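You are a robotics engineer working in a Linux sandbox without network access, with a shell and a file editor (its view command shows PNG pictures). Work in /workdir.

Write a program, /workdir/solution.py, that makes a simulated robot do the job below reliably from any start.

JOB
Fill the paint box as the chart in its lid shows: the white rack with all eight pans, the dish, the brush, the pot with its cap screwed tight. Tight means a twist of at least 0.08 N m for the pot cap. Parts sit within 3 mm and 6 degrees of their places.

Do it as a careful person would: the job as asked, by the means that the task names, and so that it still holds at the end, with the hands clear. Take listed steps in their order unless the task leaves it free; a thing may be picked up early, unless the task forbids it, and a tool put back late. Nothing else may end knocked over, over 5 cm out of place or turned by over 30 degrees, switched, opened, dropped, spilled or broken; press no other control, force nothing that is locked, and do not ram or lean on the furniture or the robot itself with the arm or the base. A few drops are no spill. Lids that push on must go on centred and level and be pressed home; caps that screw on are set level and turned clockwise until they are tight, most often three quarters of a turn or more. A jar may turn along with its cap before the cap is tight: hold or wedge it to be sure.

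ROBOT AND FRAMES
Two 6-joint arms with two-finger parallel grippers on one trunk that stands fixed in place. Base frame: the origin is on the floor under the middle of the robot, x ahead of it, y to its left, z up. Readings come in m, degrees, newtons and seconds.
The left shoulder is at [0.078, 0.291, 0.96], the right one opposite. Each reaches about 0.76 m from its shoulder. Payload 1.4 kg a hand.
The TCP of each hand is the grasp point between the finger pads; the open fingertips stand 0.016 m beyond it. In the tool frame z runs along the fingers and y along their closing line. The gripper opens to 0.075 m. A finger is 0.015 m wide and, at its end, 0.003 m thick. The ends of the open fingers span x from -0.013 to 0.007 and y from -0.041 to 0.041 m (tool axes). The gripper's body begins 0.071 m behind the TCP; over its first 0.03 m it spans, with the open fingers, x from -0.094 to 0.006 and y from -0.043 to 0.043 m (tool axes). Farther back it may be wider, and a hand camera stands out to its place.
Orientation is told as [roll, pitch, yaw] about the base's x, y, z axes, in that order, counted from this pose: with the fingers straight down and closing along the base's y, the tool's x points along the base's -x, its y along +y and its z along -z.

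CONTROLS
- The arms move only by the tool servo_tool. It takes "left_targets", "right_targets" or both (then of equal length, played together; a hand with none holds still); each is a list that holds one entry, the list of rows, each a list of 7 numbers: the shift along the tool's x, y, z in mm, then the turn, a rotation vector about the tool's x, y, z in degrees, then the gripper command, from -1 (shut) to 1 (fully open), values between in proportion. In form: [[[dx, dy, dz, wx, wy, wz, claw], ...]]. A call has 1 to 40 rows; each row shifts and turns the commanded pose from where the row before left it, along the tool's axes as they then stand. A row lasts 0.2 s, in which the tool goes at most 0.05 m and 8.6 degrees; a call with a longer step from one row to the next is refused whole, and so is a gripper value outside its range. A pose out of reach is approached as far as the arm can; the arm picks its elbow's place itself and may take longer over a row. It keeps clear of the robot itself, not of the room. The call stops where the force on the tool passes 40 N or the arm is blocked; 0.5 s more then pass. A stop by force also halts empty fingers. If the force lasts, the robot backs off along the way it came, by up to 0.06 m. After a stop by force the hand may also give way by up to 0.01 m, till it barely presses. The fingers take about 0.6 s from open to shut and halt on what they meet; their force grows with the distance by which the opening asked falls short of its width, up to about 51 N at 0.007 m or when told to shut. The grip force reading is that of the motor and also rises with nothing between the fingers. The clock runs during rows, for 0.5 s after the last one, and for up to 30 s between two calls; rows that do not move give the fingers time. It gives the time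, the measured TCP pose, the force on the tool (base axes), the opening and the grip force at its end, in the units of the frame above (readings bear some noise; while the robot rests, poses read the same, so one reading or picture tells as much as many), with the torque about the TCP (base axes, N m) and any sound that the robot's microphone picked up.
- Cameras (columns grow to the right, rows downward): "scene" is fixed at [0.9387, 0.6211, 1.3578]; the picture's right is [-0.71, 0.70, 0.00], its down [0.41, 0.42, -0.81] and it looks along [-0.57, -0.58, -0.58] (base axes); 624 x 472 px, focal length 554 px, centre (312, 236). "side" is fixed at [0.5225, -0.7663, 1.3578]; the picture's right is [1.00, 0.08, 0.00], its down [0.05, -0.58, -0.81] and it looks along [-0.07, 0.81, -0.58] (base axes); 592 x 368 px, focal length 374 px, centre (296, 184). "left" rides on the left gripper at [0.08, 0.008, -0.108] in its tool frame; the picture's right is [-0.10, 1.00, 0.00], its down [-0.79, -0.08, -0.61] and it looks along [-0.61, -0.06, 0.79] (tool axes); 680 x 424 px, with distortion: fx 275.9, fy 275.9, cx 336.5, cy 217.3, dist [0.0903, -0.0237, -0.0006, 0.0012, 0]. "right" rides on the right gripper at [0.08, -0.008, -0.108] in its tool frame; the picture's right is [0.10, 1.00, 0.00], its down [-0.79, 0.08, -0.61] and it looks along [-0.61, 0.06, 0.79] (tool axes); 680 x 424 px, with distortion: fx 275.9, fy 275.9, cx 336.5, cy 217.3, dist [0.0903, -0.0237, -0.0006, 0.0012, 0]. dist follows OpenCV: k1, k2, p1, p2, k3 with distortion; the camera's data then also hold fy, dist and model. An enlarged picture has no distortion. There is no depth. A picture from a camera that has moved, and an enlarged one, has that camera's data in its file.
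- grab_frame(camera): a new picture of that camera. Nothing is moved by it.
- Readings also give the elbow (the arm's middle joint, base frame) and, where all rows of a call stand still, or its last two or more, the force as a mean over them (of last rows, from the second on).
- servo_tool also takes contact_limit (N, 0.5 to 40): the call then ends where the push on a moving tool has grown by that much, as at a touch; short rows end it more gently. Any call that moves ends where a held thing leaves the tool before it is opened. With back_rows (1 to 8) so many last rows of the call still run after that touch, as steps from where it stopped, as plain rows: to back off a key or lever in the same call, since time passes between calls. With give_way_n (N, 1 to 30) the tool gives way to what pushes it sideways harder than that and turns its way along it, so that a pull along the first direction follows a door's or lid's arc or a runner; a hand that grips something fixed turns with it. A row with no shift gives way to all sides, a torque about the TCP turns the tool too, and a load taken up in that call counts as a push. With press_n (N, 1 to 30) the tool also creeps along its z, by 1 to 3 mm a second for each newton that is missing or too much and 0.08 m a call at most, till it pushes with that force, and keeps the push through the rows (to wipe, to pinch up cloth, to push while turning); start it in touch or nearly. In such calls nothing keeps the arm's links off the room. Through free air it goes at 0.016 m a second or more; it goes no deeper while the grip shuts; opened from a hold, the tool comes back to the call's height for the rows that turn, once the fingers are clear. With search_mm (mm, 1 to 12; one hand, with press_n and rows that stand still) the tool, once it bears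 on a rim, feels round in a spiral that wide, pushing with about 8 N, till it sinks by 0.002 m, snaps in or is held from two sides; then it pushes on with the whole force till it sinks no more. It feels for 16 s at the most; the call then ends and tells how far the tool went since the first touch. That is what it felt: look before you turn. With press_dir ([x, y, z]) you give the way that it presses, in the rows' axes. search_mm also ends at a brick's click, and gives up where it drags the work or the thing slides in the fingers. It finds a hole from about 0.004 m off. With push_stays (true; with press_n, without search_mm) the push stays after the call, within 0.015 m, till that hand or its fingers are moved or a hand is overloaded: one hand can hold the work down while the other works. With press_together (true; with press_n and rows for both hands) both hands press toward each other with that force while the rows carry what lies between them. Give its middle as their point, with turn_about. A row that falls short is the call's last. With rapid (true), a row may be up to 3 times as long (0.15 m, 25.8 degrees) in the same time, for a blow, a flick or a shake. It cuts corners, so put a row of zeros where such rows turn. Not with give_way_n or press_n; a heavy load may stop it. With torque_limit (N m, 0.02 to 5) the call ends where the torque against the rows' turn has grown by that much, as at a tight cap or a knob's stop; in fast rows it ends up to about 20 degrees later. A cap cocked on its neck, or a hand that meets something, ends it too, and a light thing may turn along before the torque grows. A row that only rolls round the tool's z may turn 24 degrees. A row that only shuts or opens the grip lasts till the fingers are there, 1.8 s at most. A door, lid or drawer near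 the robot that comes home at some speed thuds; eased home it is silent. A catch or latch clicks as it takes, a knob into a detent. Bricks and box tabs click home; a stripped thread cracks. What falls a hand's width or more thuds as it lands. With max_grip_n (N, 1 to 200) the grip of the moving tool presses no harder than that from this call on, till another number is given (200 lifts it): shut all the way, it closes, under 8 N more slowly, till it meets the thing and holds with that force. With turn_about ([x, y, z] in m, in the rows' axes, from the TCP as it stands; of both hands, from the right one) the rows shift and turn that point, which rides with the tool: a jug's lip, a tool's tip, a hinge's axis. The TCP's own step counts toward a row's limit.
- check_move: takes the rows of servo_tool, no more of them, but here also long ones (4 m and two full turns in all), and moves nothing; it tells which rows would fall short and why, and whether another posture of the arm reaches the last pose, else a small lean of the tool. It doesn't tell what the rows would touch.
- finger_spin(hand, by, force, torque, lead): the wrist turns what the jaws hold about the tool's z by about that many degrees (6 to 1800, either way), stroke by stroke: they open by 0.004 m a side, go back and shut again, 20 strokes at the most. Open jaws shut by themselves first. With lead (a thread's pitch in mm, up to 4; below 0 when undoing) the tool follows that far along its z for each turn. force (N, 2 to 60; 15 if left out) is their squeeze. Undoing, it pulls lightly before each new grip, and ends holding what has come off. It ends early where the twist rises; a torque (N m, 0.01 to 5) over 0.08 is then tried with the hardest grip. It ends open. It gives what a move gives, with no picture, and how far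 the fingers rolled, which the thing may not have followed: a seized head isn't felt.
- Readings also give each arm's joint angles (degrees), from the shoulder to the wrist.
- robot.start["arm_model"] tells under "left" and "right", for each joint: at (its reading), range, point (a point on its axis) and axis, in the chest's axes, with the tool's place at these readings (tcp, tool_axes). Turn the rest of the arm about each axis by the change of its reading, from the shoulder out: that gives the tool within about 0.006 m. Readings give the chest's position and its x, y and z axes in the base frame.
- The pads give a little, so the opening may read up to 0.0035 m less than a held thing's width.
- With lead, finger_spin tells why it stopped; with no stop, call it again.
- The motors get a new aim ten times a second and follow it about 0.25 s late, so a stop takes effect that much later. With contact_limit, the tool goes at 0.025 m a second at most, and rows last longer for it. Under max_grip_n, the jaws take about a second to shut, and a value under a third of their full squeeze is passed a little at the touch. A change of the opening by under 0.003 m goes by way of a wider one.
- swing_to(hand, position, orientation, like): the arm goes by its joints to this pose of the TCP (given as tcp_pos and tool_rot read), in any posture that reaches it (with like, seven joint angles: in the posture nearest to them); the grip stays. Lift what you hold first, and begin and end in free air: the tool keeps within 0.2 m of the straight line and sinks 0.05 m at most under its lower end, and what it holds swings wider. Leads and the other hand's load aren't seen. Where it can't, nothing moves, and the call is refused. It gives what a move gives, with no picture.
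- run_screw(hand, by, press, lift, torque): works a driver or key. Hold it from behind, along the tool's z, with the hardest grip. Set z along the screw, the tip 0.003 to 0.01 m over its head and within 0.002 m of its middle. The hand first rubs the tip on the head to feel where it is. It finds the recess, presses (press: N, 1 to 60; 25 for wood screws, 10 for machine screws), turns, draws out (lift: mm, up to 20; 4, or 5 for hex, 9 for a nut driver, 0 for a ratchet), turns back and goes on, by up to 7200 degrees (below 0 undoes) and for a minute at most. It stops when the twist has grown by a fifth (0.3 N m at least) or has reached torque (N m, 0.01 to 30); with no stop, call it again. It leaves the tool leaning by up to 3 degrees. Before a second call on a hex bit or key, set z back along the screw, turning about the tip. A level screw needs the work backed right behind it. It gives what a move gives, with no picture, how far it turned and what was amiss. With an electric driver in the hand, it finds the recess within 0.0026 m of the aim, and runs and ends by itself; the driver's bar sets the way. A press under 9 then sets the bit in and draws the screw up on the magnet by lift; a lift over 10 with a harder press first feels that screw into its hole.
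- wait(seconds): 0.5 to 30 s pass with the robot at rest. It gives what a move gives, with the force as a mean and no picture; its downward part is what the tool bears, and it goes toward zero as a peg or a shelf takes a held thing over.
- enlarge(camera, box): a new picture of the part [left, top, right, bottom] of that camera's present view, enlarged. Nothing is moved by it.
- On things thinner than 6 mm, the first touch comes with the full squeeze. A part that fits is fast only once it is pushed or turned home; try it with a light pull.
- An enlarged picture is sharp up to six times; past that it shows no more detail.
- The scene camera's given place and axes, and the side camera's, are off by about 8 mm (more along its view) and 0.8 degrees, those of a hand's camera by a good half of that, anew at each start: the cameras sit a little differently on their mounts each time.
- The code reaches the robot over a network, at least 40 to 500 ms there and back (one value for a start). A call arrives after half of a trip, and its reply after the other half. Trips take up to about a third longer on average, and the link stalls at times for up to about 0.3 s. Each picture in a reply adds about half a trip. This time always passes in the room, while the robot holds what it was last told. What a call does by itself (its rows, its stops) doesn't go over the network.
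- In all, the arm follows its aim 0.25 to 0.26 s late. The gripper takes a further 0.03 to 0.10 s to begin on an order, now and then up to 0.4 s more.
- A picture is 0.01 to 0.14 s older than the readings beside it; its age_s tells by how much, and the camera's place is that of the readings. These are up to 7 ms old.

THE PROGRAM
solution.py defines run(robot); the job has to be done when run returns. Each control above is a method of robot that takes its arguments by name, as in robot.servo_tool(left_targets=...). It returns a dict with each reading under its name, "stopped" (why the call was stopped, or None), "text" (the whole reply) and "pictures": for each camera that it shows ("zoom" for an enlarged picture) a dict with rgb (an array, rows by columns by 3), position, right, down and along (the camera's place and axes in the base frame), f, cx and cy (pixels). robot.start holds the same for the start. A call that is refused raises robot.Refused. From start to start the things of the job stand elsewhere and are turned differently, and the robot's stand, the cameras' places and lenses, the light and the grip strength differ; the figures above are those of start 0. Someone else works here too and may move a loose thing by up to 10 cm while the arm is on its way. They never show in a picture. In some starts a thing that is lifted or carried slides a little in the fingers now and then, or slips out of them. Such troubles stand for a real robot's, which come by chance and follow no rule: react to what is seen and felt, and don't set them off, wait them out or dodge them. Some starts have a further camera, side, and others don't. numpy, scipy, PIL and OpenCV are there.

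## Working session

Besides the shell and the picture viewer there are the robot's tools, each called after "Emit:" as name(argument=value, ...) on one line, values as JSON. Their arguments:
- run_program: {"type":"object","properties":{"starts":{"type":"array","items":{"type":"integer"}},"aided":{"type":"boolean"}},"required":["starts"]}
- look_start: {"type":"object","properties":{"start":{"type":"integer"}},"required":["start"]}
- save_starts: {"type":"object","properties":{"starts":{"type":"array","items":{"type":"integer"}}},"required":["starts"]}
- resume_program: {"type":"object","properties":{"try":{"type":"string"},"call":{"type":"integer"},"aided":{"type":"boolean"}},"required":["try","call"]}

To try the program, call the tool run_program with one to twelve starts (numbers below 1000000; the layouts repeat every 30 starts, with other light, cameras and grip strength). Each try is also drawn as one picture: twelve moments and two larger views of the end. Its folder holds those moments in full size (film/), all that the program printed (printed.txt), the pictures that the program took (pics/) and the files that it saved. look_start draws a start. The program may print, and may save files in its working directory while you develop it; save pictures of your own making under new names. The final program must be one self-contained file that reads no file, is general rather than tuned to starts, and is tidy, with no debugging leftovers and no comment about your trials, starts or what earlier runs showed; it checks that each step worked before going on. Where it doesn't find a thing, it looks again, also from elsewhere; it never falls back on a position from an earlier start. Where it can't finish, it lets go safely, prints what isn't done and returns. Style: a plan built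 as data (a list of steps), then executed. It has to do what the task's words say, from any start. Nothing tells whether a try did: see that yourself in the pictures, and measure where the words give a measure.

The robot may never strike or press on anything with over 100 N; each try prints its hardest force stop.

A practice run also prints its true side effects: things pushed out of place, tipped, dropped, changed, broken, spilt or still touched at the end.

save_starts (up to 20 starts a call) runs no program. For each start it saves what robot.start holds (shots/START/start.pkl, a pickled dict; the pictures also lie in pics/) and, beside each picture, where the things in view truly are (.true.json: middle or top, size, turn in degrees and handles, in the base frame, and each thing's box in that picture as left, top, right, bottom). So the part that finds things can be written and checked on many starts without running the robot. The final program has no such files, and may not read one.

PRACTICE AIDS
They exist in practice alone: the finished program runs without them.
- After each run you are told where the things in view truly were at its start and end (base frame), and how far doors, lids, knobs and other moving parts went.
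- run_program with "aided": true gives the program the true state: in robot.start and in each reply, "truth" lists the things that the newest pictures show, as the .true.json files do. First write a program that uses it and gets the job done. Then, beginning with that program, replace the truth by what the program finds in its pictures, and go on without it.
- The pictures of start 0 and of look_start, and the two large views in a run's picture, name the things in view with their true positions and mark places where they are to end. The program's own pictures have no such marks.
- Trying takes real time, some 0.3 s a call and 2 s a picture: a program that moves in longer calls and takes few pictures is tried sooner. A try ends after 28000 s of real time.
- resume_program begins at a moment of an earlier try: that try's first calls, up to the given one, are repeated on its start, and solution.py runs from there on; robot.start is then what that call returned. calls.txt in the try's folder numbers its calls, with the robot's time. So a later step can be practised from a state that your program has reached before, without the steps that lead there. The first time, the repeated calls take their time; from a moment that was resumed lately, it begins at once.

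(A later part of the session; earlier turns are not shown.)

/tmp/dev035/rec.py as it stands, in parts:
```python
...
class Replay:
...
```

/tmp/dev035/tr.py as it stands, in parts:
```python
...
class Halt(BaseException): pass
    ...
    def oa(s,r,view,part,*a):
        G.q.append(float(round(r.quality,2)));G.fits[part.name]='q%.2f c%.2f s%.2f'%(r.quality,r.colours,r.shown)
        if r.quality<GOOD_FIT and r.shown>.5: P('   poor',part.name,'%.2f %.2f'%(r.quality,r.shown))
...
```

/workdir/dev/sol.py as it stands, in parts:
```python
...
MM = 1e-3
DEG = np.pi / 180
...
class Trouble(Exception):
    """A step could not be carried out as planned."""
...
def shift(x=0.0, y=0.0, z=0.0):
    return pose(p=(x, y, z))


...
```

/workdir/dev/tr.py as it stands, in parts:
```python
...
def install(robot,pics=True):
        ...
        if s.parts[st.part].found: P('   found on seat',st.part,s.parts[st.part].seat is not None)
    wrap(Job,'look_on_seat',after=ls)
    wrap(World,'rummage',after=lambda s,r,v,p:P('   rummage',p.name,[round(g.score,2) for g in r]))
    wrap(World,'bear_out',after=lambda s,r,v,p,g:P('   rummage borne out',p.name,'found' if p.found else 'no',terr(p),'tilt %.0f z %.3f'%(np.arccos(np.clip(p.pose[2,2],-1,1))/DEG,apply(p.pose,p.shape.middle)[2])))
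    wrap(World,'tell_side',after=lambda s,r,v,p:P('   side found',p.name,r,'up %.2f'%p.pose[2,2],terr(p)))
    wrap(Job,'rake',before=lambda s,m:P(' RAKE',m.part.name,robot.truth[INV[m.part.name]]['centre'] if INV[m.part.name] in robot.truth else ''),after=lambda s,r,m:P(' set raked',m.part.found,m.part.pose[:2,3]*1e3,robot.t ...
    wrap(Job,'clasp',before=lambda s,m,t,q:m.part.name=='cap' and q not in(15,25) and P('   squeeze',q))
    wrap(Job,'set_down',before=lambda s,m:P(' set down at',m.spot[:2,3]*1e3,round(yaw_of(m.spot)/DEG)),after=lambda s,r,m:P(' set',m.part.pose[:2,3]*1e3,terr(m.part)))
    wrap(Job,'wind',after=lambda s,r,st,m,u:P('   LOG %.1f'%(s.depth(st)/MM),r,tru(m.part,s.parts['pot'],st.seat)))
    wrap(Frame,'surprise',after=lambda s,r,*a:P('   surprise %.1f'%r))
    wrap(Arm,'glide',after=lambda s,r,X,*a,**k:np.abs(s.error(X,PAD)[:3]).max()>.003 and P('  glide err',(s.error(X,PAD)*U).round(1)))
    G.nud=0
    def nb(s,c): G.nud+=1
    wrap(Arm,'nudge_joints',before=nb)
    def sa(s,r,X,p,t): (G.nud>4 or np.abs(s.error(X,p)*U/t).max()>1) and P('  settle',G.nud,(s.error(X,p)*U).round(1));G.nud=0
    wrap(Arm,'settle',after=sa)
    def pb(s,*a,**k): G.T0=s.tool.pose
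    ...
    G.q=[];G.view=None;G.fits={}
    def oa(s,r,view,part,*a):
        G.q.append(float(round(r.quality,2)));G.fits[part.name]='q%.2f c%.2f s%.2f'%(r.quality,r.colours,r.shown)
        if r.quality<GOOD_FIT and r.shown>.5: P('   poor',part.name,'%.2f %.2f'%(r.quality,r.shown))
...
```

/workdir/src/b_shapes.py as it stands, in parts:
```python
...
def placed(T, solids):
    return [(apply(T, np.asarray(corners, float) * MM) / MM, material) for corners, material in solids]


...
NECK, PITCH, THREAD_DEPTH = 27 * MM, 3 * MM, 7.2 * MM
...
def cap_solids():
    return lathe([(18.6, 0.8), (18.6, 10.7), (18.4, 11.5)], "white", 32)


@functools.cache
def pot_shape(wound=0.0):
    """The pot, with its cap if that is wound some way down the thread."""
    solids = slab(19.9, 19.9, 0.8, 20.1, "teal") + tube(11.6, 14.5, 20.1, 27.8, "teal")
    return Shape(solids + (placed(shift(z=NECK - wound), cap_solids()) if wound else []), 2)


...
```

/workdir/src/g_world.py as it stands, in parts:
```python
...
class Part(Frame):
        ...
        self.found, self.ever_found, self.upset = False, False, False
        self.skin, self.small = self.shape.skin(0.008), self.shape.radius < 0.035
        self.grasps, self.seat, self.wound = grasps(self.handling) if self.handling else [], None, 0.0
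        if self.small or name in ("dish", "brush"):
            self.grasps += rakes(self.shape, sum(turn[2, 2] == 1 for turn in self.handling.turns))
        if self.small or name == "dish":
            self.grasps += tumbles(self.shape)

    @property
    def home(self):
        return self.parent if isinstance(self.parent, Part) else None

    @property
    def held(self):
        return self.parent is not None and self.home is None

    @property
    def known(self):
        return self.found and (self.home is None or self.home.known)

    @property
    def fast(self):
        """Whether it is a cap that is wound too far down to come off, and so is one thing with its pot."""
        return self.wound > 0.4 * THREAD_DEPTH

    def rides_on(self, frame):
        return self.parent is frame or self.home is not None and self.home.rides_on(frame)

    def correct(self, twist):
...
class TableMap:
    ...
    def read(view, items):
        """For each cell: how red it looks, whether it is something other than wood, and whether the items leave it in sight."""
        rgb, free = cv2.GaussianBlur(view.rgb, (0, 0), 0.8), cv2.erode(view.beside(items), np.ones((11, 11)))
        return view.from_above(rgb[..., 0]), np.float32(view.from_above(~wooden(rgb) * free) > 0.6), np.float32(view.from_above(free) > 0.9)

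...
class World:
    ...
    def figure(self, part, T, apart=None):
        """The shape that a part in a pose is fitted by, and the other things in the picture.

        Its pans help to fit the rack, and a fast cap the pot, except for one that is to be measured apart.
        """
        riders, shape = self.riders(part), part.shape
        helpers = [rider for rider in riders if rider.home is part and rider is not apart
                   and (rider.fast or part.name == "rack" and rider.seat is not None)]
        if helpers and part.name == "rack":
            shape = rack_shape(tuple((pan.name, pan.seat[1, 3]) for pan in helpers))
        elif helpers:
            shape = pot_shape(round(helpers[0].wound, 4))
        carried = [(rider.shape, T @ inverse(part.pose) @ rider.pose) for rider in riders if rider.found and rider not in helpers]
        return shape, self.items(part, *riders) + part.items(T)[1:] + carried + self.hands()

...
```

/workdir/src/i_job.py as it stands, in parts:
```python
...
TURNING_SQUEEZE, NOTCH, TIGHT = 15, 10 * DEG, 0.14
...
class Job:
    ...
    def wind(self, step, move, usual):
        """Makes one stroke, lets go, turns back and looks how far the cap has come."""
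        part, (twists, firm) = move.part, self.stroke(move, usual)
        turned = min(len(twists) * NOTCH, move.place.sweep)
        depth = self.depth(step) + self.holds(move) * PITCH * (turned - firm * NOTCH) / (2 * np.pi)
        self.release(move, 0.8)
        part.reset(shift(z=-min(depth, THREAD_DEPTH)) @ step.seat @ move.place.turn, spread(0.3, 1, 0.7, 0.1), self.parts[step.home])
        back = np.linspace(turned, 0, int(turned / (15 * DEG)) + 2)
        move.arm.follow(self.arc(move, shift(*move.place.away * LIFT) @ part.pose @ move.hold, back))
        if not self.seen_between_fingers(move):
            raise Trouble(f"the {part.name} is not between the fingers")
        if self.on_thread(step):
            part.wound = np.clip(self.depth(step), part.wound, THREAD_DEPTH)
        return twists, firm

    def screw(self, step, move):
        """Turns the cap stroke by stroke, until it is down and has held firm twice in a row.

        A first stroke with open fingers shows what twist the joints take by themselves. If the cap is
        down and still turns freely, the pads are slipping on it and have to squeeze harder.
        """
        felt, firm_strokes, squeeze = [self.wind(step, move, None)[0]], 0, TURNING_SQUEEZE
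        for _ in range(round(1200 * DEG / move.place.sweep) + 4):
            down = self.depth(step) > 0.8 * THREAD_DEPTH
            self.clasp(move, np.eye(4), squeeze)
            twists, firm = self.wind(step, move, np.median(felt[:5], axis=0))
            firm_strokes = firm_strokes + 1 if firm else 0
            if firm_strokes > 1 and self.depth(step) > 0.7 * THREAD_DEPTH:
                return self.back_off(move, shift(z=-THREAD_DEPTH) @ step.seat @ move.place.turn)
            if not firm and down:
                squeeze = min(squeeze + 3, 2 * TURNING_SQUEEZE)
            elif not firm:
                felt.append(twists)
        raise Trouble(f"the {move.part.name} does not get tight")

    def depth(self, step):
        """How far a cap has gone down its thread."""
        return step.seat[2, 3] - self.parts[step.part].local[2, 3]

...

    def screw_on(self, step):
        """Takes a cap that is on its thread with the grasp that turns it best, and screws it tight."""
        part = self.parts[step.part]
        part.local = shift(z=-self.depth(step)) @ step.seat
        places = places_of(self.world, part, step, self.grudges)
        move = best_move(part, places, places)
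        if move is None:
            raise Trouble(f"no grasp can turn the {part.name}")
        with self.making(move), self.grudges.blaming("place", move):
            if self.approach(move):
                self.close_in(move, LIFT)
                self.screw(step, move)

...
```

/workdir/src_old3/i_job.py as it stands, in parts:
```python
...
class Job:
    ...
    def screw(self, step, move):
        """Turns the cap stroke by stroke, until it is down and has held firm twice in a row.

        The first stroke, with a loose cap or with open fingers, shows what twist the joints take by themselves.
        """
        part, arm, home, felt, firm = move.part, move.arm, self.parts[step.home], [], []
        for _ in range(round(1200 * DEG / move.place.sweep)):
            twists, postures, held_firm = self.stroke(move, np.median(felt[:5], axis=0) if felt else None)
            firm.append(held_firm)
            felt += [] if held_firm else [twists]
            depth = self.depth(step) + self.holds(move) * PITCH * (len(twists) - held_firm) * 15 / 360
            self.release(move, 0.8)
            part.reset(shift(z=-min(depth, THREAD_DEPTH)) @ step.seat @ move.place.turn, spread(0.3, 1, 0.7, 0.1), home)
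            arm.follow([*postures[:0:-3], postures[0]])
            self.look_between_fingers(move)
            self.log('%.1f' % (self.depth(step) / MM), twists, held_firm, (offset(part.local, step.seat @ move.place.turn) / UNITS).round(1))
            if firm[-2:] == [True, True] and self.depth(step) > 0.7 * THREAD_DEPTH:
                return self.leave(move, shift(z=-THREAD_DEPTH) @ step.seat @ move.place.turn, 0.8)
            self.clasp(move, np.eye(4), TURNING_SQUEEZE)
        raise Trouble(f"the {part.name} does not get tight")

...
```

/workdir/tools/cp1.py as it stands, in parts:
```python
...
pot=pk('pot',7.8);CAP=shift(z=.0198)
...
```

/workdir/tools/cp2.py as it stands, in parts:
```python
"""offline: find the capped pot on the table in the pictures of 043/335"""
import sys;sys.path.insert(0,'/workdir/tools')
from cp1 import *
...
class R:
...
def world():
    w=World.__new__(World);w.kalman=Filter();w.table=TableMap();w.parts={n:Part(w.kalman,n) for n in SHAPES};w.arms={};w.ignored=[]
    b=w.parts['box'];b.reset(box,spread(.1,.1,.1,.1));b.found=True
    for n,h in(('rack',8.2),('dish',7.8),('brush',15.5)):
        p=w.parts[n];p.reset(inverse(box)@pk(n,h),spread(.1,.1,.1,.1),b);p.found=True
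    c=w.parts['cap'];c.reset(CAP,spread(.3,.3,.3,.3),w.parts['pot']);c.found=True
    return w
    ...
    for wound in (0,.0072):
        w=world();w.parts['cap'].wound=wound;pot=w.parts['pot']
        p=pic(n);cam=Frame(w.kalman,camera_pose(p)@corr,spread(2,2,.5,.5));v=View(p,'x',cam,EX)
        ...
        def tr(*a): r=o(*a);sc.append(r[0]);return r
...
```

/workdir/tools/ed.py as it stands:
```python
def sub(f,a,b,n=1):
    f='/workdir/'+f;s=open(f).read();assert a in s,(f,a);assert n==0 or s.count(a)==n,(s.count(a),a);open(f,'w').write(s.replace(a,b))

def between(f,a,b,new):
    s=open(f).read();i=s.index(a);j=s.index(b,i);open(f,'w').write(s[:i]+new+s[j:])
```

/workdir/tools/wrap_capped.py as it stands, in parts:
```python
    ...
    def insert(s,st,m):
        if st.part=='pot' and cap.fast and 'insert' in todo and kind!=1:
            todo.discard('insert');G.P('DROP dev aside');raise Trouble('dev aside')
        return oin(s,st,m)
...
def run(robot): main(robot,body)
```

Emit:
run_program(starts=[335,5,337,330,334,332], aided=true)

```text
start 335: the program ran to its end; ended at 353 s after 162 calls; force stops 0; side effects: none; picture: runs/044_start335/film.png
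truly, at the start (base frame, m): paint box middle [0.606, -0.106, 0.773], turned -90.0 degrees; pan rack middle [0.636, 0.227, 0.774], turned -83.0 degrees; yellow paint pan middle [0.481, 0.233, 0.768], turned -65.0 degrees; orange paint pan middle [0.493, 0.095, 0.768], turned -159.0 degrees; red paint pan middle [0.553, 0.264, 0.768], turned 176.0 degrees; pink paint pan middle [0.48, -0.088, 0.768], turned 97.0 degrees; purple paint pan middle [0.503, -0.035, 0.768], turned 108.0 degrees; blue paint pan middle [0.505, 0.314, 0.768], turned 175.0 degrees; green paint pan middle [0.448, 0.135, 0.768], turned -29.0 degrees; black paint pan middle [0.547, 0.183, 0.768], turned 150.0 degrees; mixing dish middle [0.606, -0.343, 0.768], turned -7.0 degrees; water pot middle [0.729, -0.351, 0.774], turned 73.0 degrees; paint brush middle [0.515, -0.304, 0.766], turned -89.0 degrees; pot cap middle [0.467, -0.298, 0.766], turned -79.0 degrees; gold star middle [0.54, -0.49, 0.782], turned -91.0 degrees; cross beam middle [0.51, -0.635, 0.765], turned -86.0 degrees
truly, at the end (base frame, m): paint box middle [0.605, -0.107, 0.773], turned -89.0 degrees; pan rack middle [0.636, 0.227, 0.774], turned -83.0 degrees; yellow paint pan middle [0.481, 0.233, 0.768], turned -65.0 degrees; orange paint pan middle [0.493, 0.095, 0.768], turned -159.0 degrees; red paint pan middle [0.553, 0.264, 0.768], turned 176.0 degrees; pink paint pan middle [0.48, -0.088, 0.768], turned 97.0 degrees; purple paint pan middle [0.503, -0.035, 0.768], turned 108.0 degrees; blue paint pan middle [0.505, 0.314, 0.768], turned 175.0 degrees; green paint pan middle [0.448, 0.135, 0.768], turned -29.0 degrees; black paint pan middle [0.547, 0.183, 0.768], turned 150.0 degrees; mixing dish middle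 [0.606, -0.343, 0.768], turned -7.0 degrees; water pot middle [0.583, -0.022, 0.782], turned 90.0 degrees; paint brush middle [0.515, -0.304, 0.766], turned -89.0 degrees; pot cap middle [0.581, -0.019, 0.801], turned -32.0 degrees; gold star middle [0.54, -0.49, 0.782], turned -91.0 degrees; cross beam middle [0.51, -0.635, 0.765], turned -86.0 degrees
truly, parts that move: paint box lid turns from 0 (shut) to 110 (open) degrees: 110 at the start, 110 to 110 on the way, 110 at the end
observe(view, part.home, apart=part)
    ~~~~~~~~~~~~~~~~~~^^^^^^^^^^^^^^^^^^^^^^^^^^^^^
  File "/workdir/dev/tr.py", line 21, in f
    if after: after(self,r,*a,**k)
              ~~~~~^^^^^^^^^^^^^^^
TypeError: install.<locals>.oa() got an unexpected keyword argument 'apart'. Did you mean 'part'?

observe(view, part.home, apart=part)
    ~~~~~~~~~~~~~~~~~~^^^^^^^^^^^^^^^^^^^^^^^^^^^^^
  File "/workdir/dev/tr.py", line 21, in f
    if after: after(self,r,*a,**k)
              ~~~~~^^^^^^^^^^^^^^^
TypeError: install.<locals>.oa() got an unexpected keyword argument 'apart'. Did you mean 'part'?

observe(view, part.home, apart=part)
    ~~~~~~~~~~~~~~~~~~^^^^^^^^^^^^^^^^^^^^^^^^^^^^^
  File "/workdir/dev/tr.py", line 21, in f
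    if after: after(self,r,*a,**k)
              ~~~~~^^^^^^^^^^^^^^^
TypeError: install.<locals>.oa() got an unexpected keyword argument 'apart'. Did you mean 'part'?

observe(view, part.home, apart=part)
    ~~~~~~~~~~~~~~~~~~^^^^^^^^^^^^^^^^^^^^^^^^^^^^^
  File "/workdir/dev/tr.py", line 21, in f
    if after: after(self,r,*a,**k)
              ~~~~~^^^^^^^^^^^^^^^
TypeError: install.<locals>.oa() got an unexpected keyword argument 'apart'. Did you mean 'part'?

observe(view, part.home, apart=part)
    ~~~~~~~~~~~~~~~~~~^^^^^^^^^^^^^^^^^^^^^^^^^^^^^
  File "/workdir/dev/tr.py", line 21, in f
    if after: after(self,r,*a,**k)
              ~~~~~^^^^^^^^^^^^^^^
TypeError: install.<locals>.oa() got an unexpected keyword argument 'apart'. Did you mean 'part'?

0 [('pot', np.True_), ('cap', False)]

start 5: the program ran to its end; ended at 342 s after 151 calls; force stops 0; side effects: none; picture: runs/044_start5/film.png
truly, at the start (base frame, m): paint box middle [0.606, -0.106, 0.773], turned -90.0 degrees; pan rack middle [0.636, 0.227, 0.774], turned -83.0 degrees; yellow paint pan middle [0.481, 0.233, 0.768], turned -65.0 degrees; orange paint pan middle [0.493, 0.095, 0.768], turned -159.0 degrees; red paint pan middle [0.553, 0.264, 0.768], turned 176.0 degrees; pink paint pan middle [0.48, -0.088, 0.768], turned 97.0 degrees; purple paint pan middle [0.503, -0.035, 0.768], turned 108.0 degrees; blue paint pan middle [0.505, 0.314, 0.768], turned 175.0 degrees; green paint pan middle [0.448, 0.135, 0.768], turned -29.0 degrees; black paint pan middle [0.547, 0.183, 0.768], turned 150.0 degrees; mixing dish middle [0.606, -0.343, 0.768], turned -7.0 degrees; water pot middle [0.729, -0.351, 0.774], turned 73.0 degrees; paint brush middle [0.515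, -0.304, 0.766], turned -89.0 degrees; pot cap middle [0.467, -0.298, 0.766], turned -79.0 degrees; gold star middle [0.54, -0.49, 0.782], turned -91.0 degrees; cross beam middle [0.51, -0.635, 0.765], turned -86.0 degrees
truly, at the end (base frame, m): paint box middle [0.605, -0.107, 0.773], turned -89.0 degrees; pan rack middle [0.636, 0.227, 0.774], turned -83.0 degrees; yellow paint pan middle [0.481, 0.233, 0.768], turned -65.0 degrees; orange paint pan middle [0.493, 0.095, 0.768], turned -159.0 degrees; red paint pan middle [0.553, 0.264, 0.768], turned 176.0 degrees; pink paint pan middle [0.48, -0.088, 0.768], turned 97.0 degrees; purple paint pan middle [0.503, -0.035, 0.768], turned 108.0 degrees; blue paint pan middle [0.505, 0.314, 0.768], turned 175.0 degrees; green paint pan middle [0.448, 0.135, 0.768], turned -29.0 degrees; black paint pan middle [0.547, 0.183, 0.768], turned 150.0 degrees; mixing dish middle [0.606, -0.343, 0.768], turned -7.0 degrees; water pot middle [0.583, -0.022, 0.782], turned 90.0 degrees; paint brush middle [0.515, -0.304, 0.766], turned -89.0 degrees; pot cap middle [0.583, -0.022, 0.8], turned -19.0 degrees; gold star middle [0.54, -0.49, 0.782], turned -91.0 degrees; cross beam middle [0.51, -0.635, 0.765], turned -86.0 degrees
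truly, parts that move: paint box lid turns from 0 (shut) to 110 (open) degrees: 110 at the start, 110 to 110 on the way, 110 at the end
observe(view, part.home, apart=part)
    ~~~~~~~~~~~~~~~~~~^^^^^^^^^^^^^^^^^^^^^^^^^^^^^
  File "/workdir/dev/tr.py", line 21, in f
    if after: after(self,r,*a,**k)
              ~~~~~^^^^^^^^^^^^^^^
TypeError: install.<locals>.oa() got an unexpected keyword argument 'apart'. Did you mean 'part'?

observe(view, part.home, apart=part)
    ~~~~~~~~~~~~~~~~~~^^^^^^^^^^^^^^^^^^^^^^^^^^^^^
  File "/workdir/dev/tr.py", line 21, in f
    if after: after(self,r,*a,**k)
              ~~~~~^^^^^^^^^^^^^^^
TypeError: install.<locals>.oa() got an unexpected keyword argument 'apart'. Did you mean 'part'?

observe(view, part.home, apart=part)
    ~~~~~~~~~~~~~~~~~~^^^^^^^^^^^^^^^^^^^^^^^^^^^^^
  File "/workdir/dev/tr.py", line 21, in f
    if after: after(self,r,*a,**k)
              ~~~~~^^^^^^^^^^^^^^^
TypeError: install.<locals>.oa() got an unexpected keyword argument 'apart'. Did you mean 'part'?

observe(view, part.home, apart=part)
    ~~~~~~~~~~~~~~~~~~^^^^^^^^^^^^^^^^^^^^^^^^^^^^^
  File "/workdir/dev/tr.py", line 21, in f
    if after: after(self,r,*a,**k)
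              ~~~~~^^^^^^^^^^^^^^^
TypeError: install.<locals>.oa() got an unexpected keyword argument 'apart'. Did you mean 'part'?

2 [('pot', np.True_), ('cap', False)]

start 337: the program ran to its end; ended at 431 s after 169 calls; force stops 0; side effects: none; picture: runs/044_start337/film.png
truly, at the start (base frame, m): paint box middle [0.624, -0.055, 0.773], turned -95.0 degrees; pan rack middle [0.64, 0.25, 0.774], turned -86.0 degrees; yellow paint pan middle [0.57, 0.216, 0.768], turned 28.0 degrees; orange paint pan middle [0.499, 0.096, 0.768], turned 63.0 degrees; red paint pan middle [0.552, 0.348, 0.768], turned -2.0 degrees; pink paint pan middle [0.485, 0.033, 0.768], turned 166.0 degrees; purple paint pan middle [0.524, 0.265, 0.768], turned -26.0 degrees; blue paint pan middle [0.475, 0.207, 0.768], turned -122.0 degrees; green paint pan middle [0.698, 0.292, 0.768], turned 123.0 degrees; black paint pan middle [0.572, 0.154, 0.768], turned 164.0 degrees; mixing dish middle [0.6, -0.269, 0.768], turned 74.0 degrees; water pot middle [0.487, -0.048, 0.774], turned -161.0 degrees; paint brush middle [0.513, -0.218, 0.766], turned -89.0 degrees; pot cap middle [0.463, -0.139, 0.766], turned -11.0 degrees; gold star middle [0.54, -0.44, 0.782], turned -91.0 degrees; cross beam middle [0.51, -0.585, 0.765], turned -86.0 degrees
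truly, at the end (base frame, m): paint box middle [0.623, -0.055, 0.773], turned -95.0 degrees; pan rack middle [0.64, 0.25, 0.774], turned -86.0 degrees; yellow paint pan middle [0.57, 0.216, 0.768], turned 28.0 degrees; orange paint pan middle [0.499, 0.096, 0.768], turned 63.0 degrees; red paint pan middle [0.552, 0.348, 0.768], turned -2.0 degrees; pink paint pan middle [0.485, 0.033, 0.768], turned 166.0 degrees; purple paint pan middle [0.524, 0.265, 0.768], turned -26.0 degrees; blue paint pan middle [0.475, 0.207, 0.768], turned -122.0 degrees; green paint pan middle [0.698, 0.292, 0.768], turned 123.0 degrees; black paint pan middle [0.572, 0.154, 0.768], turned 164.0 degrees; mixing dish middle [0.6, -0.269, 0.768], turned 74.0 degrees; water pot middle [0.61, 0.031, 0.782], turned -95.0 degrees; paint brush middle [0.513, -0.218, 0.766], turned -89.0 degrees; pot cap middle [0.61, 0.031, 0.8], turned 7.0 degrees; gold star middle [0.54, -0.44, 0.782], turned -91.0 degrees; cross beam middle [0.51, -0.585, 0.765], turned -86.0 degrees
truly, parts that move: paint box lid turns from 0 (shut) to 110 (open) degrees: 110 at the start, 110 to 110 on the way, 110 at the end
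observe(view, part.home, apart=part)
    ~~~~~~~~~~~~~~~~~~^^^^^^^^^^^^^^^^^^^^^^^^^^^^^
  File "/workdir/dev/tr.py", line 21, in f
    if after: after(self,r,*a,**k)
              ~~~~~^^^^^^^^^^^^^^^
TypeError: install.<locals>.oa() got an unexpected keyword argument 'apart'. Did you mean 'part'?

observe(view, part.home, apart=part)
    ~~~~~~~~~~~~~~~~~~^^^^^^^^^^^^^^^^^^^^^^^^^^^^^
  File "/workdir/dev/tr.py", line 21, in f
    if after: after(self,r,*a,**k)
              ~~~~~^^^^^^^^^^^^^^^
TypeError: install.<locals>.oa() got an unexpected keyword argument 'apart'. Did you mean 'part'?

observe(view, part.home, apart=part)
    ~~~~~~~~~~~~~~~~~~^^^^^^^^^^^^^^^^^^^^^^^^^^^^^
  File "/workdir/dev/tr.py", line 21, in f
    if after: after(self,r,*a,**k)
              ~~~~~^^^^^^^^^^^^^^^
TypeError: install.<locals>.oa() got an unexpected keyword argument 'apart'. Did you mean 'part'?

observe(view, part.home, apart=part)
    ~~~~~~~~~~~~~~~~~~^^^^^^^^^^^^^^^^^^^^^^^^^^^^^
  File "/workdir/dev/tr.py", line 21, in f
    if after: after(self,r,*a,**k)
              ~~~~~^^^^^^^^^^^^^^^
TypeError: install.<locals>.oa() got an unexpected keyword argument 'apart'. Did you mean 'part'?

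observe(view, part.home, apart=part)
    ~~~~~~~~~~~~~~~~~~^^^^^^^^^^^^^^^^^^^^^^^^^^^^^
  File "/workdir/dev/tr.py", line 21, in f
    if after: after(self,r,*a,**k)
              ~~~~~^^^^^^^^^^^^^^^
TypeError: install.<locals>.oa() got an unexpected keyword argument 'apart'. Did you mean 'part'?

1 [('pot', np.True_), ('cap', False)]

start 330: the program ran to its end; ended at 438 s after 184 calls; force stops 0; side effects: none; picture: runs/044_start330/film.png
truly, at the start (base frame, m): paint box middle [0.552, -0.029, 0.773], turned -86.0 degrees; pan rack middle [0.579, 0.307, 0.774], turned 87.0 degrees; yellow paint pan middle [0.497, 0.373, 0.768], turned 154.0 degrees; orange paint pan middle [0.437, -0.002, 0.768], turned -87.0 degrees; red paint pan middle [0.471, 0.133, 0.768], turned 168.0 degrees; pink paint pan middle [0.432, -0.1, 0.768], turned -112.0 degrees; purple paint pan middle [0.418, 0.371, 0.768], turned -148.0 degrees; blue paint pan middle [0.497, 0.262, 0.768], turned 74.0 degrees; green paint pan middle [0.415, 0.077, 0.768], turned -135.0 degrees; black paint pan middle [0.403, 0.201, 0.768], turned -32.0 degrees; mixing dish middle [0.562, -0.261, 0.768], turned -154.0 degrees; water pot middle [0.709, -0.157, 0.774], turned 75.0 degrees; paint brush middle [0.418, -0.283, 0.766], turned -97.0 degrees; pot cap middle [0.494, -0.367, 0.766], turned -114.0 degrees; paint box lid middle [0.664, -0.02, 0.836], turned to 110.0 degrees (shut 0.0, open 110.0); folded glasses middle [0.678, 0.17, 0.781], turned -86.0 degrees
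truly, at the end (base frame, m): paint box middle [0.551, -0.03, 0.773], turned -85.0 degrees; pan rack middle [0.579, 0.307, 0.774], turned 87.0 degrees; yellow paint pan middle [0.497, 0.373, 0.768], turned 154.0 degrees; orange paint pan middle [0.437, -0.002, 0.768], turned -87.0 degrees; red paint pan middle [0.471, 0.133, 0.768], turned 168.0 degrees; pink paint pan middle [0.432, -0.1, 0.768], turned -112.0 degrees; purple paint pan middle [0.418, 0.371, 0.768], turned -148.0 degrees; blue paint pan middle [0.497, 0.262, 0.768], turned 74.0 degrees; green paint pan middle [0.415, 0.077, 0.768], turned -135.0 degrees; black paint pan middle [0.403, 0.201, 0.768], turned -32.0 degrees; mixing dish middle [0.562, -0.261, 0.768], turned -154.0 degrees; water pot middle [0.523, 0.053, 0.782], turned 95.0 degrees; paint brush middle [0.418, -0.283, 0.766], turned -97.0 degrees; pot cap middle [0.523, 0.053, 0.8], turned -94.0 degrees; gold star middle [0.49, -0.44, 0.782], turned -91.0 degrees; cross beam middle [0.46, -0.585, 0.765], turned -86.0 degrees
truly, parts that move: paint box lid turns from 0 (shut) to 110 (open) degrees: 110 at the start, 110 to 110 on the way, 110 at the end
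observe(view, part.home, apart=part)
    ~~~~~~~~~~~~~~~~~~^^^^^^^^^^^^^^^^^^^^^^^^^^^^^
  File "/workdir/dev/tr.py", line 21, in f
    if after: after(self,r,*a,**k)
              ~~~~~^^^^^^^^^^^^^^^
TypeError: install.<locals>.oa() got an unexpected keyword argument 'apart'. Did you mean 'part'?

observe(view, part.home, apart=part)
    ~~~~~~~~~~~~~~~~~~^^^^^^^^^^^^^^^^^^^^^^^^^^^^^
  File "/workdir/dev/tr.py", line 21, in f
    if after: after(self,r,*a,**k)
              ~~~~~^^^^^^^^^^^^^^^
TypeError: install.<locals>.oa() got an unexpected keyword argument 'apart'. Did you mean 'part'?

observe(view, part.home, apart=part)
    ~~~~~~~~~~~~~~~~~~^^^^^^^^^^^^^^^^^^^^^^^^^^^^^
  File "/workdir/dev/tr.py", line 21, in f
    if after: after(self,r,*a,**k)
              ~~~~~^^^^^^^^^^^^^^^
TypeError: install.<locals>.oa() got an unexpected keyword argument 'apart'. Did you mean 'part'?

observe(view, part.home, apart=part)
    ~~~~~~~~~~~~~~~~~~^^^^^^^^^^^^^^^^^^^^^^^^^^^^^
  File "/workdir/dev/tr.py", line 21, in f
    if after: after(self,r,*a,**k)
              ~~~~~^^^^^^^^^^^^^^^
TypeError: install.<locals>.oa() got an unexpected keyword argument 'apart'. Did you mean 'part'?

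observe(view, part.home, apart=part)
    ~~~~~~~~~~~~~~~~~~^^^^^^^^^^^^^^^^^^^^^^^^^^^^^
  File "/workdir/dev/tr.py", line 21, in f
    if after: after(self,r,*a,**k)
              ~~~~~^^^^^^^^^^^^^^^
TypeError: install.<locals>.oa() got an unexpected keyword argument 'apart'. Did you mean 'part'?

1 [('pot', np.True_), ('cap', False)]

start 334: the program ran to its end; ended at 751 s after 317 calls; force stops 0; side effects: none; picture: runs/044_start334/film.png
truly, at the start (base frame, m): paint box middle [0.459, 0.016, 0.773], turned -90.0 degrees; pan rack middle [0.49, 0.301, 0.774], turned -89.0 degrees; yellow paint pan middle [0.371, 0.387, 0.768], turned 148.0 degrees; orange paint pan middle [0.324, 0.26, 0.768], turned 34.0 degrees; red paint pan middle [0.548, 0.419, 0.768], turned 0.0 degrees; pink paint pan middle [0.392, 0.19, 0.768], turned -62.0 degrees; purple paint pan middle [0.318, 0.369, 0.768], turned 27.0 degrees; blue paint pan middle [0.379, 0.323, 0.768], turned 21.0 degrees; green paint pan middle [0.385, 0.255, 0.768], turned -31.0 degrees; black paint pan middle [0.337, 0.087, 0.768], turned 15.0 degrees; mixing dish middle [0.463, -0.225, 0.768], turned 74.0 degrees; water pot middle [0.341, -0.003, 0.774], turned 76.0 degrees; paint brush middle [0.339, -0.191, 0.766], turned -96.0 degrees; pot cap middle [0.573, -0.218, 0.766], turned -65.0 degrees; folded glasses middle [0.578, 0.22, 0.781], turned -86.0 degrees; paint box lid middle [0.572, 0.017, 0.836], turned to 110.0 degrees (shut 0.0, open 110.0)
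truly, at the end (base frame, m): paint box middle [0.459, 0.016, 0.773], turned -89.0 degrees; pan rack middle [0.49, 0.301, 0.774], turned -89.0 degrees; yellow paint pan middle [0.371, 0.387, 0.768], turned 148.0 degrees; orange paint pan middle [0.324, 0.26, 0.768], turned 34.0 degrees; red paint pan middle [0.548, 0.419, 0.768], turned 0.0 degrees; pink paint pan middle [0.392, 0.19, 0.768], turned -62.0 degrees; purple paint pan middle [0.318, 0.369, 0.768], turned 27.0 degrees; blue paint pan middle [0.379, 0.323, 0.768], turned 21.0 degrees; green paint pan middle [0.385, 0.255, 0.768], turned -31.0 degrees; black paint pan middle [0.337, 0.087, 0.768], turned 15.0 degrees; mixing dish middle [0.463, -0.225, 0.768], turned 74.0 degrees; water pot middle [0.437, 0.1, 0.782], turned 90.0 degrees; paint brush middle [0.339, -0.191, 0.766], turned -96.0 degrees; pot cap middle [0.437, 0.1, 0.8], turned -92.0 degrees; gold star middle [0.39, -0.39, 0.782], turned -91.0 degrees; cross beam middle [0.36, -0.535, 0.765], turned -86.0 degrees
truly, parts that move: paint box lid turns from 0 (shut) to 110 (open) degrees: 110 at the start, 110 to 110 on the way, 110 at the end
observe(view, part.home, apart=part)
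    ~~~~~~~~~~~~~~~~~~^^^^^^^^^^^^^^^^^^^^^^^^^^^^^
  File "/workdir/dev/tr.py", line 21, in f
    if after: after(self,r,*a,**k)
              ~~~~~^^^^^^^^^^^^^^^
TypeError: install.<locals>.oa() got an unexpected keyword argument 'apart'. Did you mean 'part'?

observe(view, part.home, apart=part)
    ~~~~~~~~~~~~~~~~~~^^^^^^^^^^^^^^^^^^^^^^^^^^^^^
  File "/workdir/dev/tr.py", line 21, in f
    if after: after(self,r,*a,**k)
              ~~~~~^^^^^^^^^^^^^^^
TypeError: install.<locals>.oa() got an unexpected keyword argument 'apart'. Did you mean 'part'?

observe(view, part.home, apart=part)
    ~~~~~~~~~~~~~~~~~~^^^^^^^^^^^^^^^^^^^^^^^^^^^^^
  File "/workdir/dev/tr.py", line 21, in f
    if after: after(self,r,*a,**k)
              ~~~~~^^^^^^^^^^^^^^^
TypeError: install.<locals>.oa() got an unexpected keyword argument 'apart'. Did you mean 'part'?

observe(view, part.home, apart=part)
    ~~~~~~~~~~~~~~~~~~^^^^^^^^^^^^^^^^^^^^^^^^^^^^^
  File "/workdir/dev/tr.py", line 21, in f
    if after: after(self,r,*a,**k)
              ~~~~~^^^^^^^^^^^^^^^
TypeError: install.<locals>.oa() got an unexpected keyword argument 'apart'. Did you mean 'part'?

observe(view, part.home, apart=part)
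    ~~~~~~~~~~~~~~~~~~^^^^^^^^^^^^^^^^^^^^^^^^^^^^^
  File "/workdir/dev/tr.py", line 21, in f
    if after: after(self,r,*a,**k)
              ~~~~~^^^^^^^^^^^^^^^
TypeError: install.<locals>.oa() got an unexpected keyword argument 'apart'. Did you mean 'part'?

1 [('pot', False), ('cap', False)]

start 332: the program ran to its end; ended at 648 s after 240 calls; force stops 0; side effects: none; picture: runs/044_start332/film.png
truly, at the start (base frame, m): paint box middle [0.441, -0.133, 0.773], turned -87.0 degrees; pan rack middle [0.506, 0.195, 0.774], turned -93.0 degrees; yellow paint pan middle [0.305, 0.052, 0.768], turned 84.0 degrees; orange paint pan middle [0.468, 0.048, 0.768], turned 37.0 degrees; red paint pan middle [0.403, 0.181, 0.768], turned 14.0 degrees; pink paint pan middle [0.311, -0.082, 0.768], turned -121.0 degrees; purple paint pan middle [0.397, 0.041, 0.768], turned -71.0 degrees; blue paint pan middle [0.348, 0.236, 0.768], turned -56.0 degrees; green paint pan middle [0.363, 0.109, 0.768], turned 168.0 degrees; black paint pan middle [0.419, 0.088, 0.768], turned 127.0 degrees; mixing dish middle [0.62, -0.341, 0.768], turned -60.0 degrees; water pot middle [0.473, -0.363, 0.774], turned 79.0 degrees; paint brush middle [0.382, -0.4, 0.766], turned -94.0 degrees; pot cap middle [0.471, -0.44, 0.766], turned -14.0 degrees; paint box lid middle [0.553, -0.128, 0.836], turned to 110.0 degrees (shut 0.0, open 110.0); gold star middle [0.39, -0.54, 0.782], turned -91.0 degrees
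truly, at the end (base frame, m): paint box middle [0.441, -0.133, 0.773], turned -87.0 degrees; pan rack middle [0.506, 0.195, 0.774], turned -93.0 degrees; yellow paint pan middle [0.305, 0.052, 0.768], turned 84.0 degrees; orange paint pan middle [0.468, 0.048, 0.768], turned 37.0 degrees; red paint pan middle [0.403, 0.181, 0.768], turned 14.0 degrees; pink paint pan middle [0.311, -0.082, 0.768], turned -121.0 degrees; purple paint pan middle [0.397, 0.041, 0.768], turned -71.0 degrees; blue paint pan middle [0.348, 0.236, 0.768], turned -56.0 degrees; green paint pan middle [0.363, 0.109, 0.768], turned 168.0 degrees; black paint pan middle [0.419, 0.088, 0.768], turned 127.0 degrees; mixing dish middle [0.62, -0.341, 0.768], turned -60.0 degrees; water pot middle [0.416, -0.049, 0.782], turned 92.0 degrees; paint brush middle [0.382, -0.4, 0.766], turned -94.0 degrees; pot cap middle [0.416, -0.049, 0.799], turned -56.0 degrees; gold star middle [0.39, -0.54, 0.782], turned -91.0 degrees; cross beam middle [0.36, -0.685, 0.765], turned -86.0 degrees
truly, parts that move: paint box lid turns from 0 (shut) to 110 (open) degrees: 110 at the start, 110 to 110 on the way, 110 at the end
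observe(view, part.home, apart=part)
    ~~~~~~~~~~~~~~~~~~^^^^^^^^^^^^^^^^^^^^^^^^^^^^^
  File "/workdir/dev/tr.py", line 21, in f
    if after: after(self,r,*a,**k)
              ~~~~~^^^^^^^^^^^^^^^
TypeError: install.<locals>.oa() got an unexpected keyword argument 'apart'. Did you mean 'part'?

observe(view, part.home, apart=part)
    ~~~~~~~~~~~~~~~~~~^^^^^^^^^^^^^^^^^^^^^^^^^^^^^
  File "/workdir/dev/tr.py", line 21, in f
    if after: after(self,r,*a,**k)
              ~~~~~^^^^^^^^^^^^^^^
TypeError: install.<locals>.oa() got an unexpected keyword argument 'apart'. Did you mean 'part'?

observe(view, part.home, apart=part)
    ~~~~~~~~~~~~~~~~~~^^^^^^^^^^^^^^^^^^^^^^^^^^^^^
  File "/workdir/dev/tr.py", line 21, in f
    if after: after(self,r,*a,**k)
              ~~~~~^^^^^^^^^^^^^^^
TypeError: install.<locals>.oa() got an unexpected keyword argument 'apart'. Did you mean 'part'?

observe(view, part.home, apart=part)
    ~~~~~~~~~~~~~~~~~~^^^^^^^^^^^^^^^^^^^^^^^^^^^^^
  File "/workdir/dev/tr.py", line 21, in f
    if after: after(self,r,*a,**k)
              ~~~~~^^^^^^^^^^^^^^^
TypeError: install.<locals>.oa() got an unexpected keyword argument 'apart'. Did you mean 'part'?

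observe(view, part.home, apart=part)
    ~~~~~~~~~~~~~~~~~~^^^^^^^^^^^^^^^^^^^^^^^^^^^^^
  File "/workdir/dev/tr.py", line 21, in f
    if after: after(self,r,*a,**k)
              ~~~~~^^^^^^^^^^^^^^^
TypeError: install.<locals>.oa() got an unexpected keyword argument 'apart'. Did you mean 'part'?

0 [('pot', np.True_), ('cap', False)]
```

```bash
cd /workdir && cat > /tmp/e.py <<'E'
import sys;sys.path.insert(0,'/workdir/tools')
from ed import *
sub('dev/tr.py','def oa(s,r,view,part,*a):','def oa(s,r,view,part,*a,**k):')
sub('src/b_shapes.py','''def pot_shape(wound=0.0):
    """The pot, with its cap if that is wound some way down the thread."""''','''def pot_shape(cap_height=None):
    """The pot, with its cap if a height is given for that."""''')
sub('src/b_shapes.py','placed(shift(z=NECK - wound), cap_solids()) if wound else []','placed(shift(z=cap_height), cap_solids()) if cap_height else []')
G='src/g_world.py';J='src/i_job.py'
sub(G,'''    @property
    def fast(self):
''','''    @property
    def depth(self):
        """How far it has gone down a thread, if it is a cap on its pot."""
        return NECK - self.local[2, 3]

    @property
    def on_thread(self):
        return (self.name == "cap" and self.home is not None and np.linalg.norm(self.local[:2, 3]) < 2 * MM
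                and self.depth > -MM and self.local[2, 2] > np.cos(5 * DEG))

    @property
    def fast(self):
''')
sub(G,'Its pans help to fit the rack, and a fast cap the pot, except for one that is to be measured apart.','Its pans help to fit the rack, and its cap the pot, except for one that is to be measured apart.')
sub(G,'(rider.fast or part.name == "rack" and rider.seat is not None)','(rider.seat is not None if part.name == "rack" else rider.found and rider.on_thread)')
sub(G,'pot_shape(round(helpers[0].wound, 4))','pot_shape(round(helpers[0].local[2, 3], 4))')
between('/workdir/'+J,'    def depth(self, step):','    def screw_on(self, step):','')
sub(J,'self.depth(step)','part.depth',0)
sub(J,'self.on_thread(step)','part.on_thread',0)
sub(J,'''        felt, firm_strokes, squeeze = [self.wind(step, move, None)[0]], 0, TURNING_SQUEEZE
''','''        part, felt, firm_strokes, squeeze = move.part, [self.wind(step, move, None)[0]], 0, TURNING_SQUEEZE
''')
sub(J,'raise Trouble(f"the {move.part.name} does not get tight")','raise Trouble(f"the {part.name} does not get tight")')
sub('dev/tr.py','s.depth(st)/MM','m.part.depth/MM')
sub('tools/cp2.py',"w.parts['cap'].wound=wound;","w.parts['cap'].found=bool(wound);")
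E
python /tmp/e.py; python tools/build.py; grep -n "depth\b" src/i_job.py; diff -r src_042 src | grep -c '^[<>]'; python tools/cp2.py 2>&1 | head -6
cat > /tmp/sm.py <<'E'
import sys,os;sys.path.insert(0,'/workdir/dev');os.makedirs('/tmp/sm',exist_ok=True);os.chdir('/tmp/sm')
from rec import Replay
exec(open('/workdir/tools/wrap_capped.py').read())
class Stop(BaseException): pass
r=Replay('044_start5');o=sol.Job.wind
def w(s,*a):
    x=o(s,*a);c=s.parts['cap'];print('wind',c.depth,c.on_thread,c.wound,c.fast,len(s.world.figure(s.parts['pot'],s.parts['pot'].pose)[0].points),len(s.world.figure(s.parts['pot'],s.parts['pot'].pose,c)[0].points));raise Stop
sol.Job.wind=w
try: run(r)
except Stop: pass
E
timeout 280 python /tmp/sm.py; tail -5 /tmp/sm/trace.txt
```

```text
2523 lines
427:        depth = part.depth + self.holds(move) * PITCH * (turned - firm * NOTCH) / (2 * np.pi)
429:        part.reset(shift(z=-min(depth, THREAD_DEPTH)) @ step.seat @ move.place.turn, spread(0.3, 1, 0.7, 0.1), self.parts[step.home])
435:            part.wound = np.clip(part.depth, part.wound, THREAD_DEPTH)
446:            down = part.depth > 0.8 * THREAD_DEPTH
450:            if firm_strokes > 1 and part.depth > 0.7 * THREAD_DEPTH:
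461:        part.local = shift(z=-part.depth) @ step.seat
108
893 box q0.49
    | False 0.30 [0. 0. 0.] 0 (0.7s) | True 0.91 [479. -31. 760.] -165 (0.6s)
896 box q0.63
    | False 0.32 [0. 0. 0.] 0 (0.6s) | True 0.92 [478. -30. 760.] 15 (0.6s)
900 box q0.66
    | False 0.23 [0. 0. 0.] 0 (0.3s) | True 0.90 [478. -33. 760.] 14 (0.3s)
wind 0.001204562374486337 True 0.001204562374486337 False 904 720
[74 168]   sight [-0.8 -0.9  2.3  0.1  0.1 -0.2] q [0.65, 0.64] true [-1.  -2.   2.9] yaw -35 tilt 1
[79 177]   press moved [-0.8  0.2  0.5 -0.   0.1  0.1] F [2.5, 1.1, 6.4]
[80 177]   sight [-0.1  0.5 -0.3  0.9 -0.2 -0.1] q [0.67, 0.67] true [ 1.  -0.  -0.1] yaw -35 tilt 0
[80 177]    surprise 0.4
[80 177]    surprise 0.5
```

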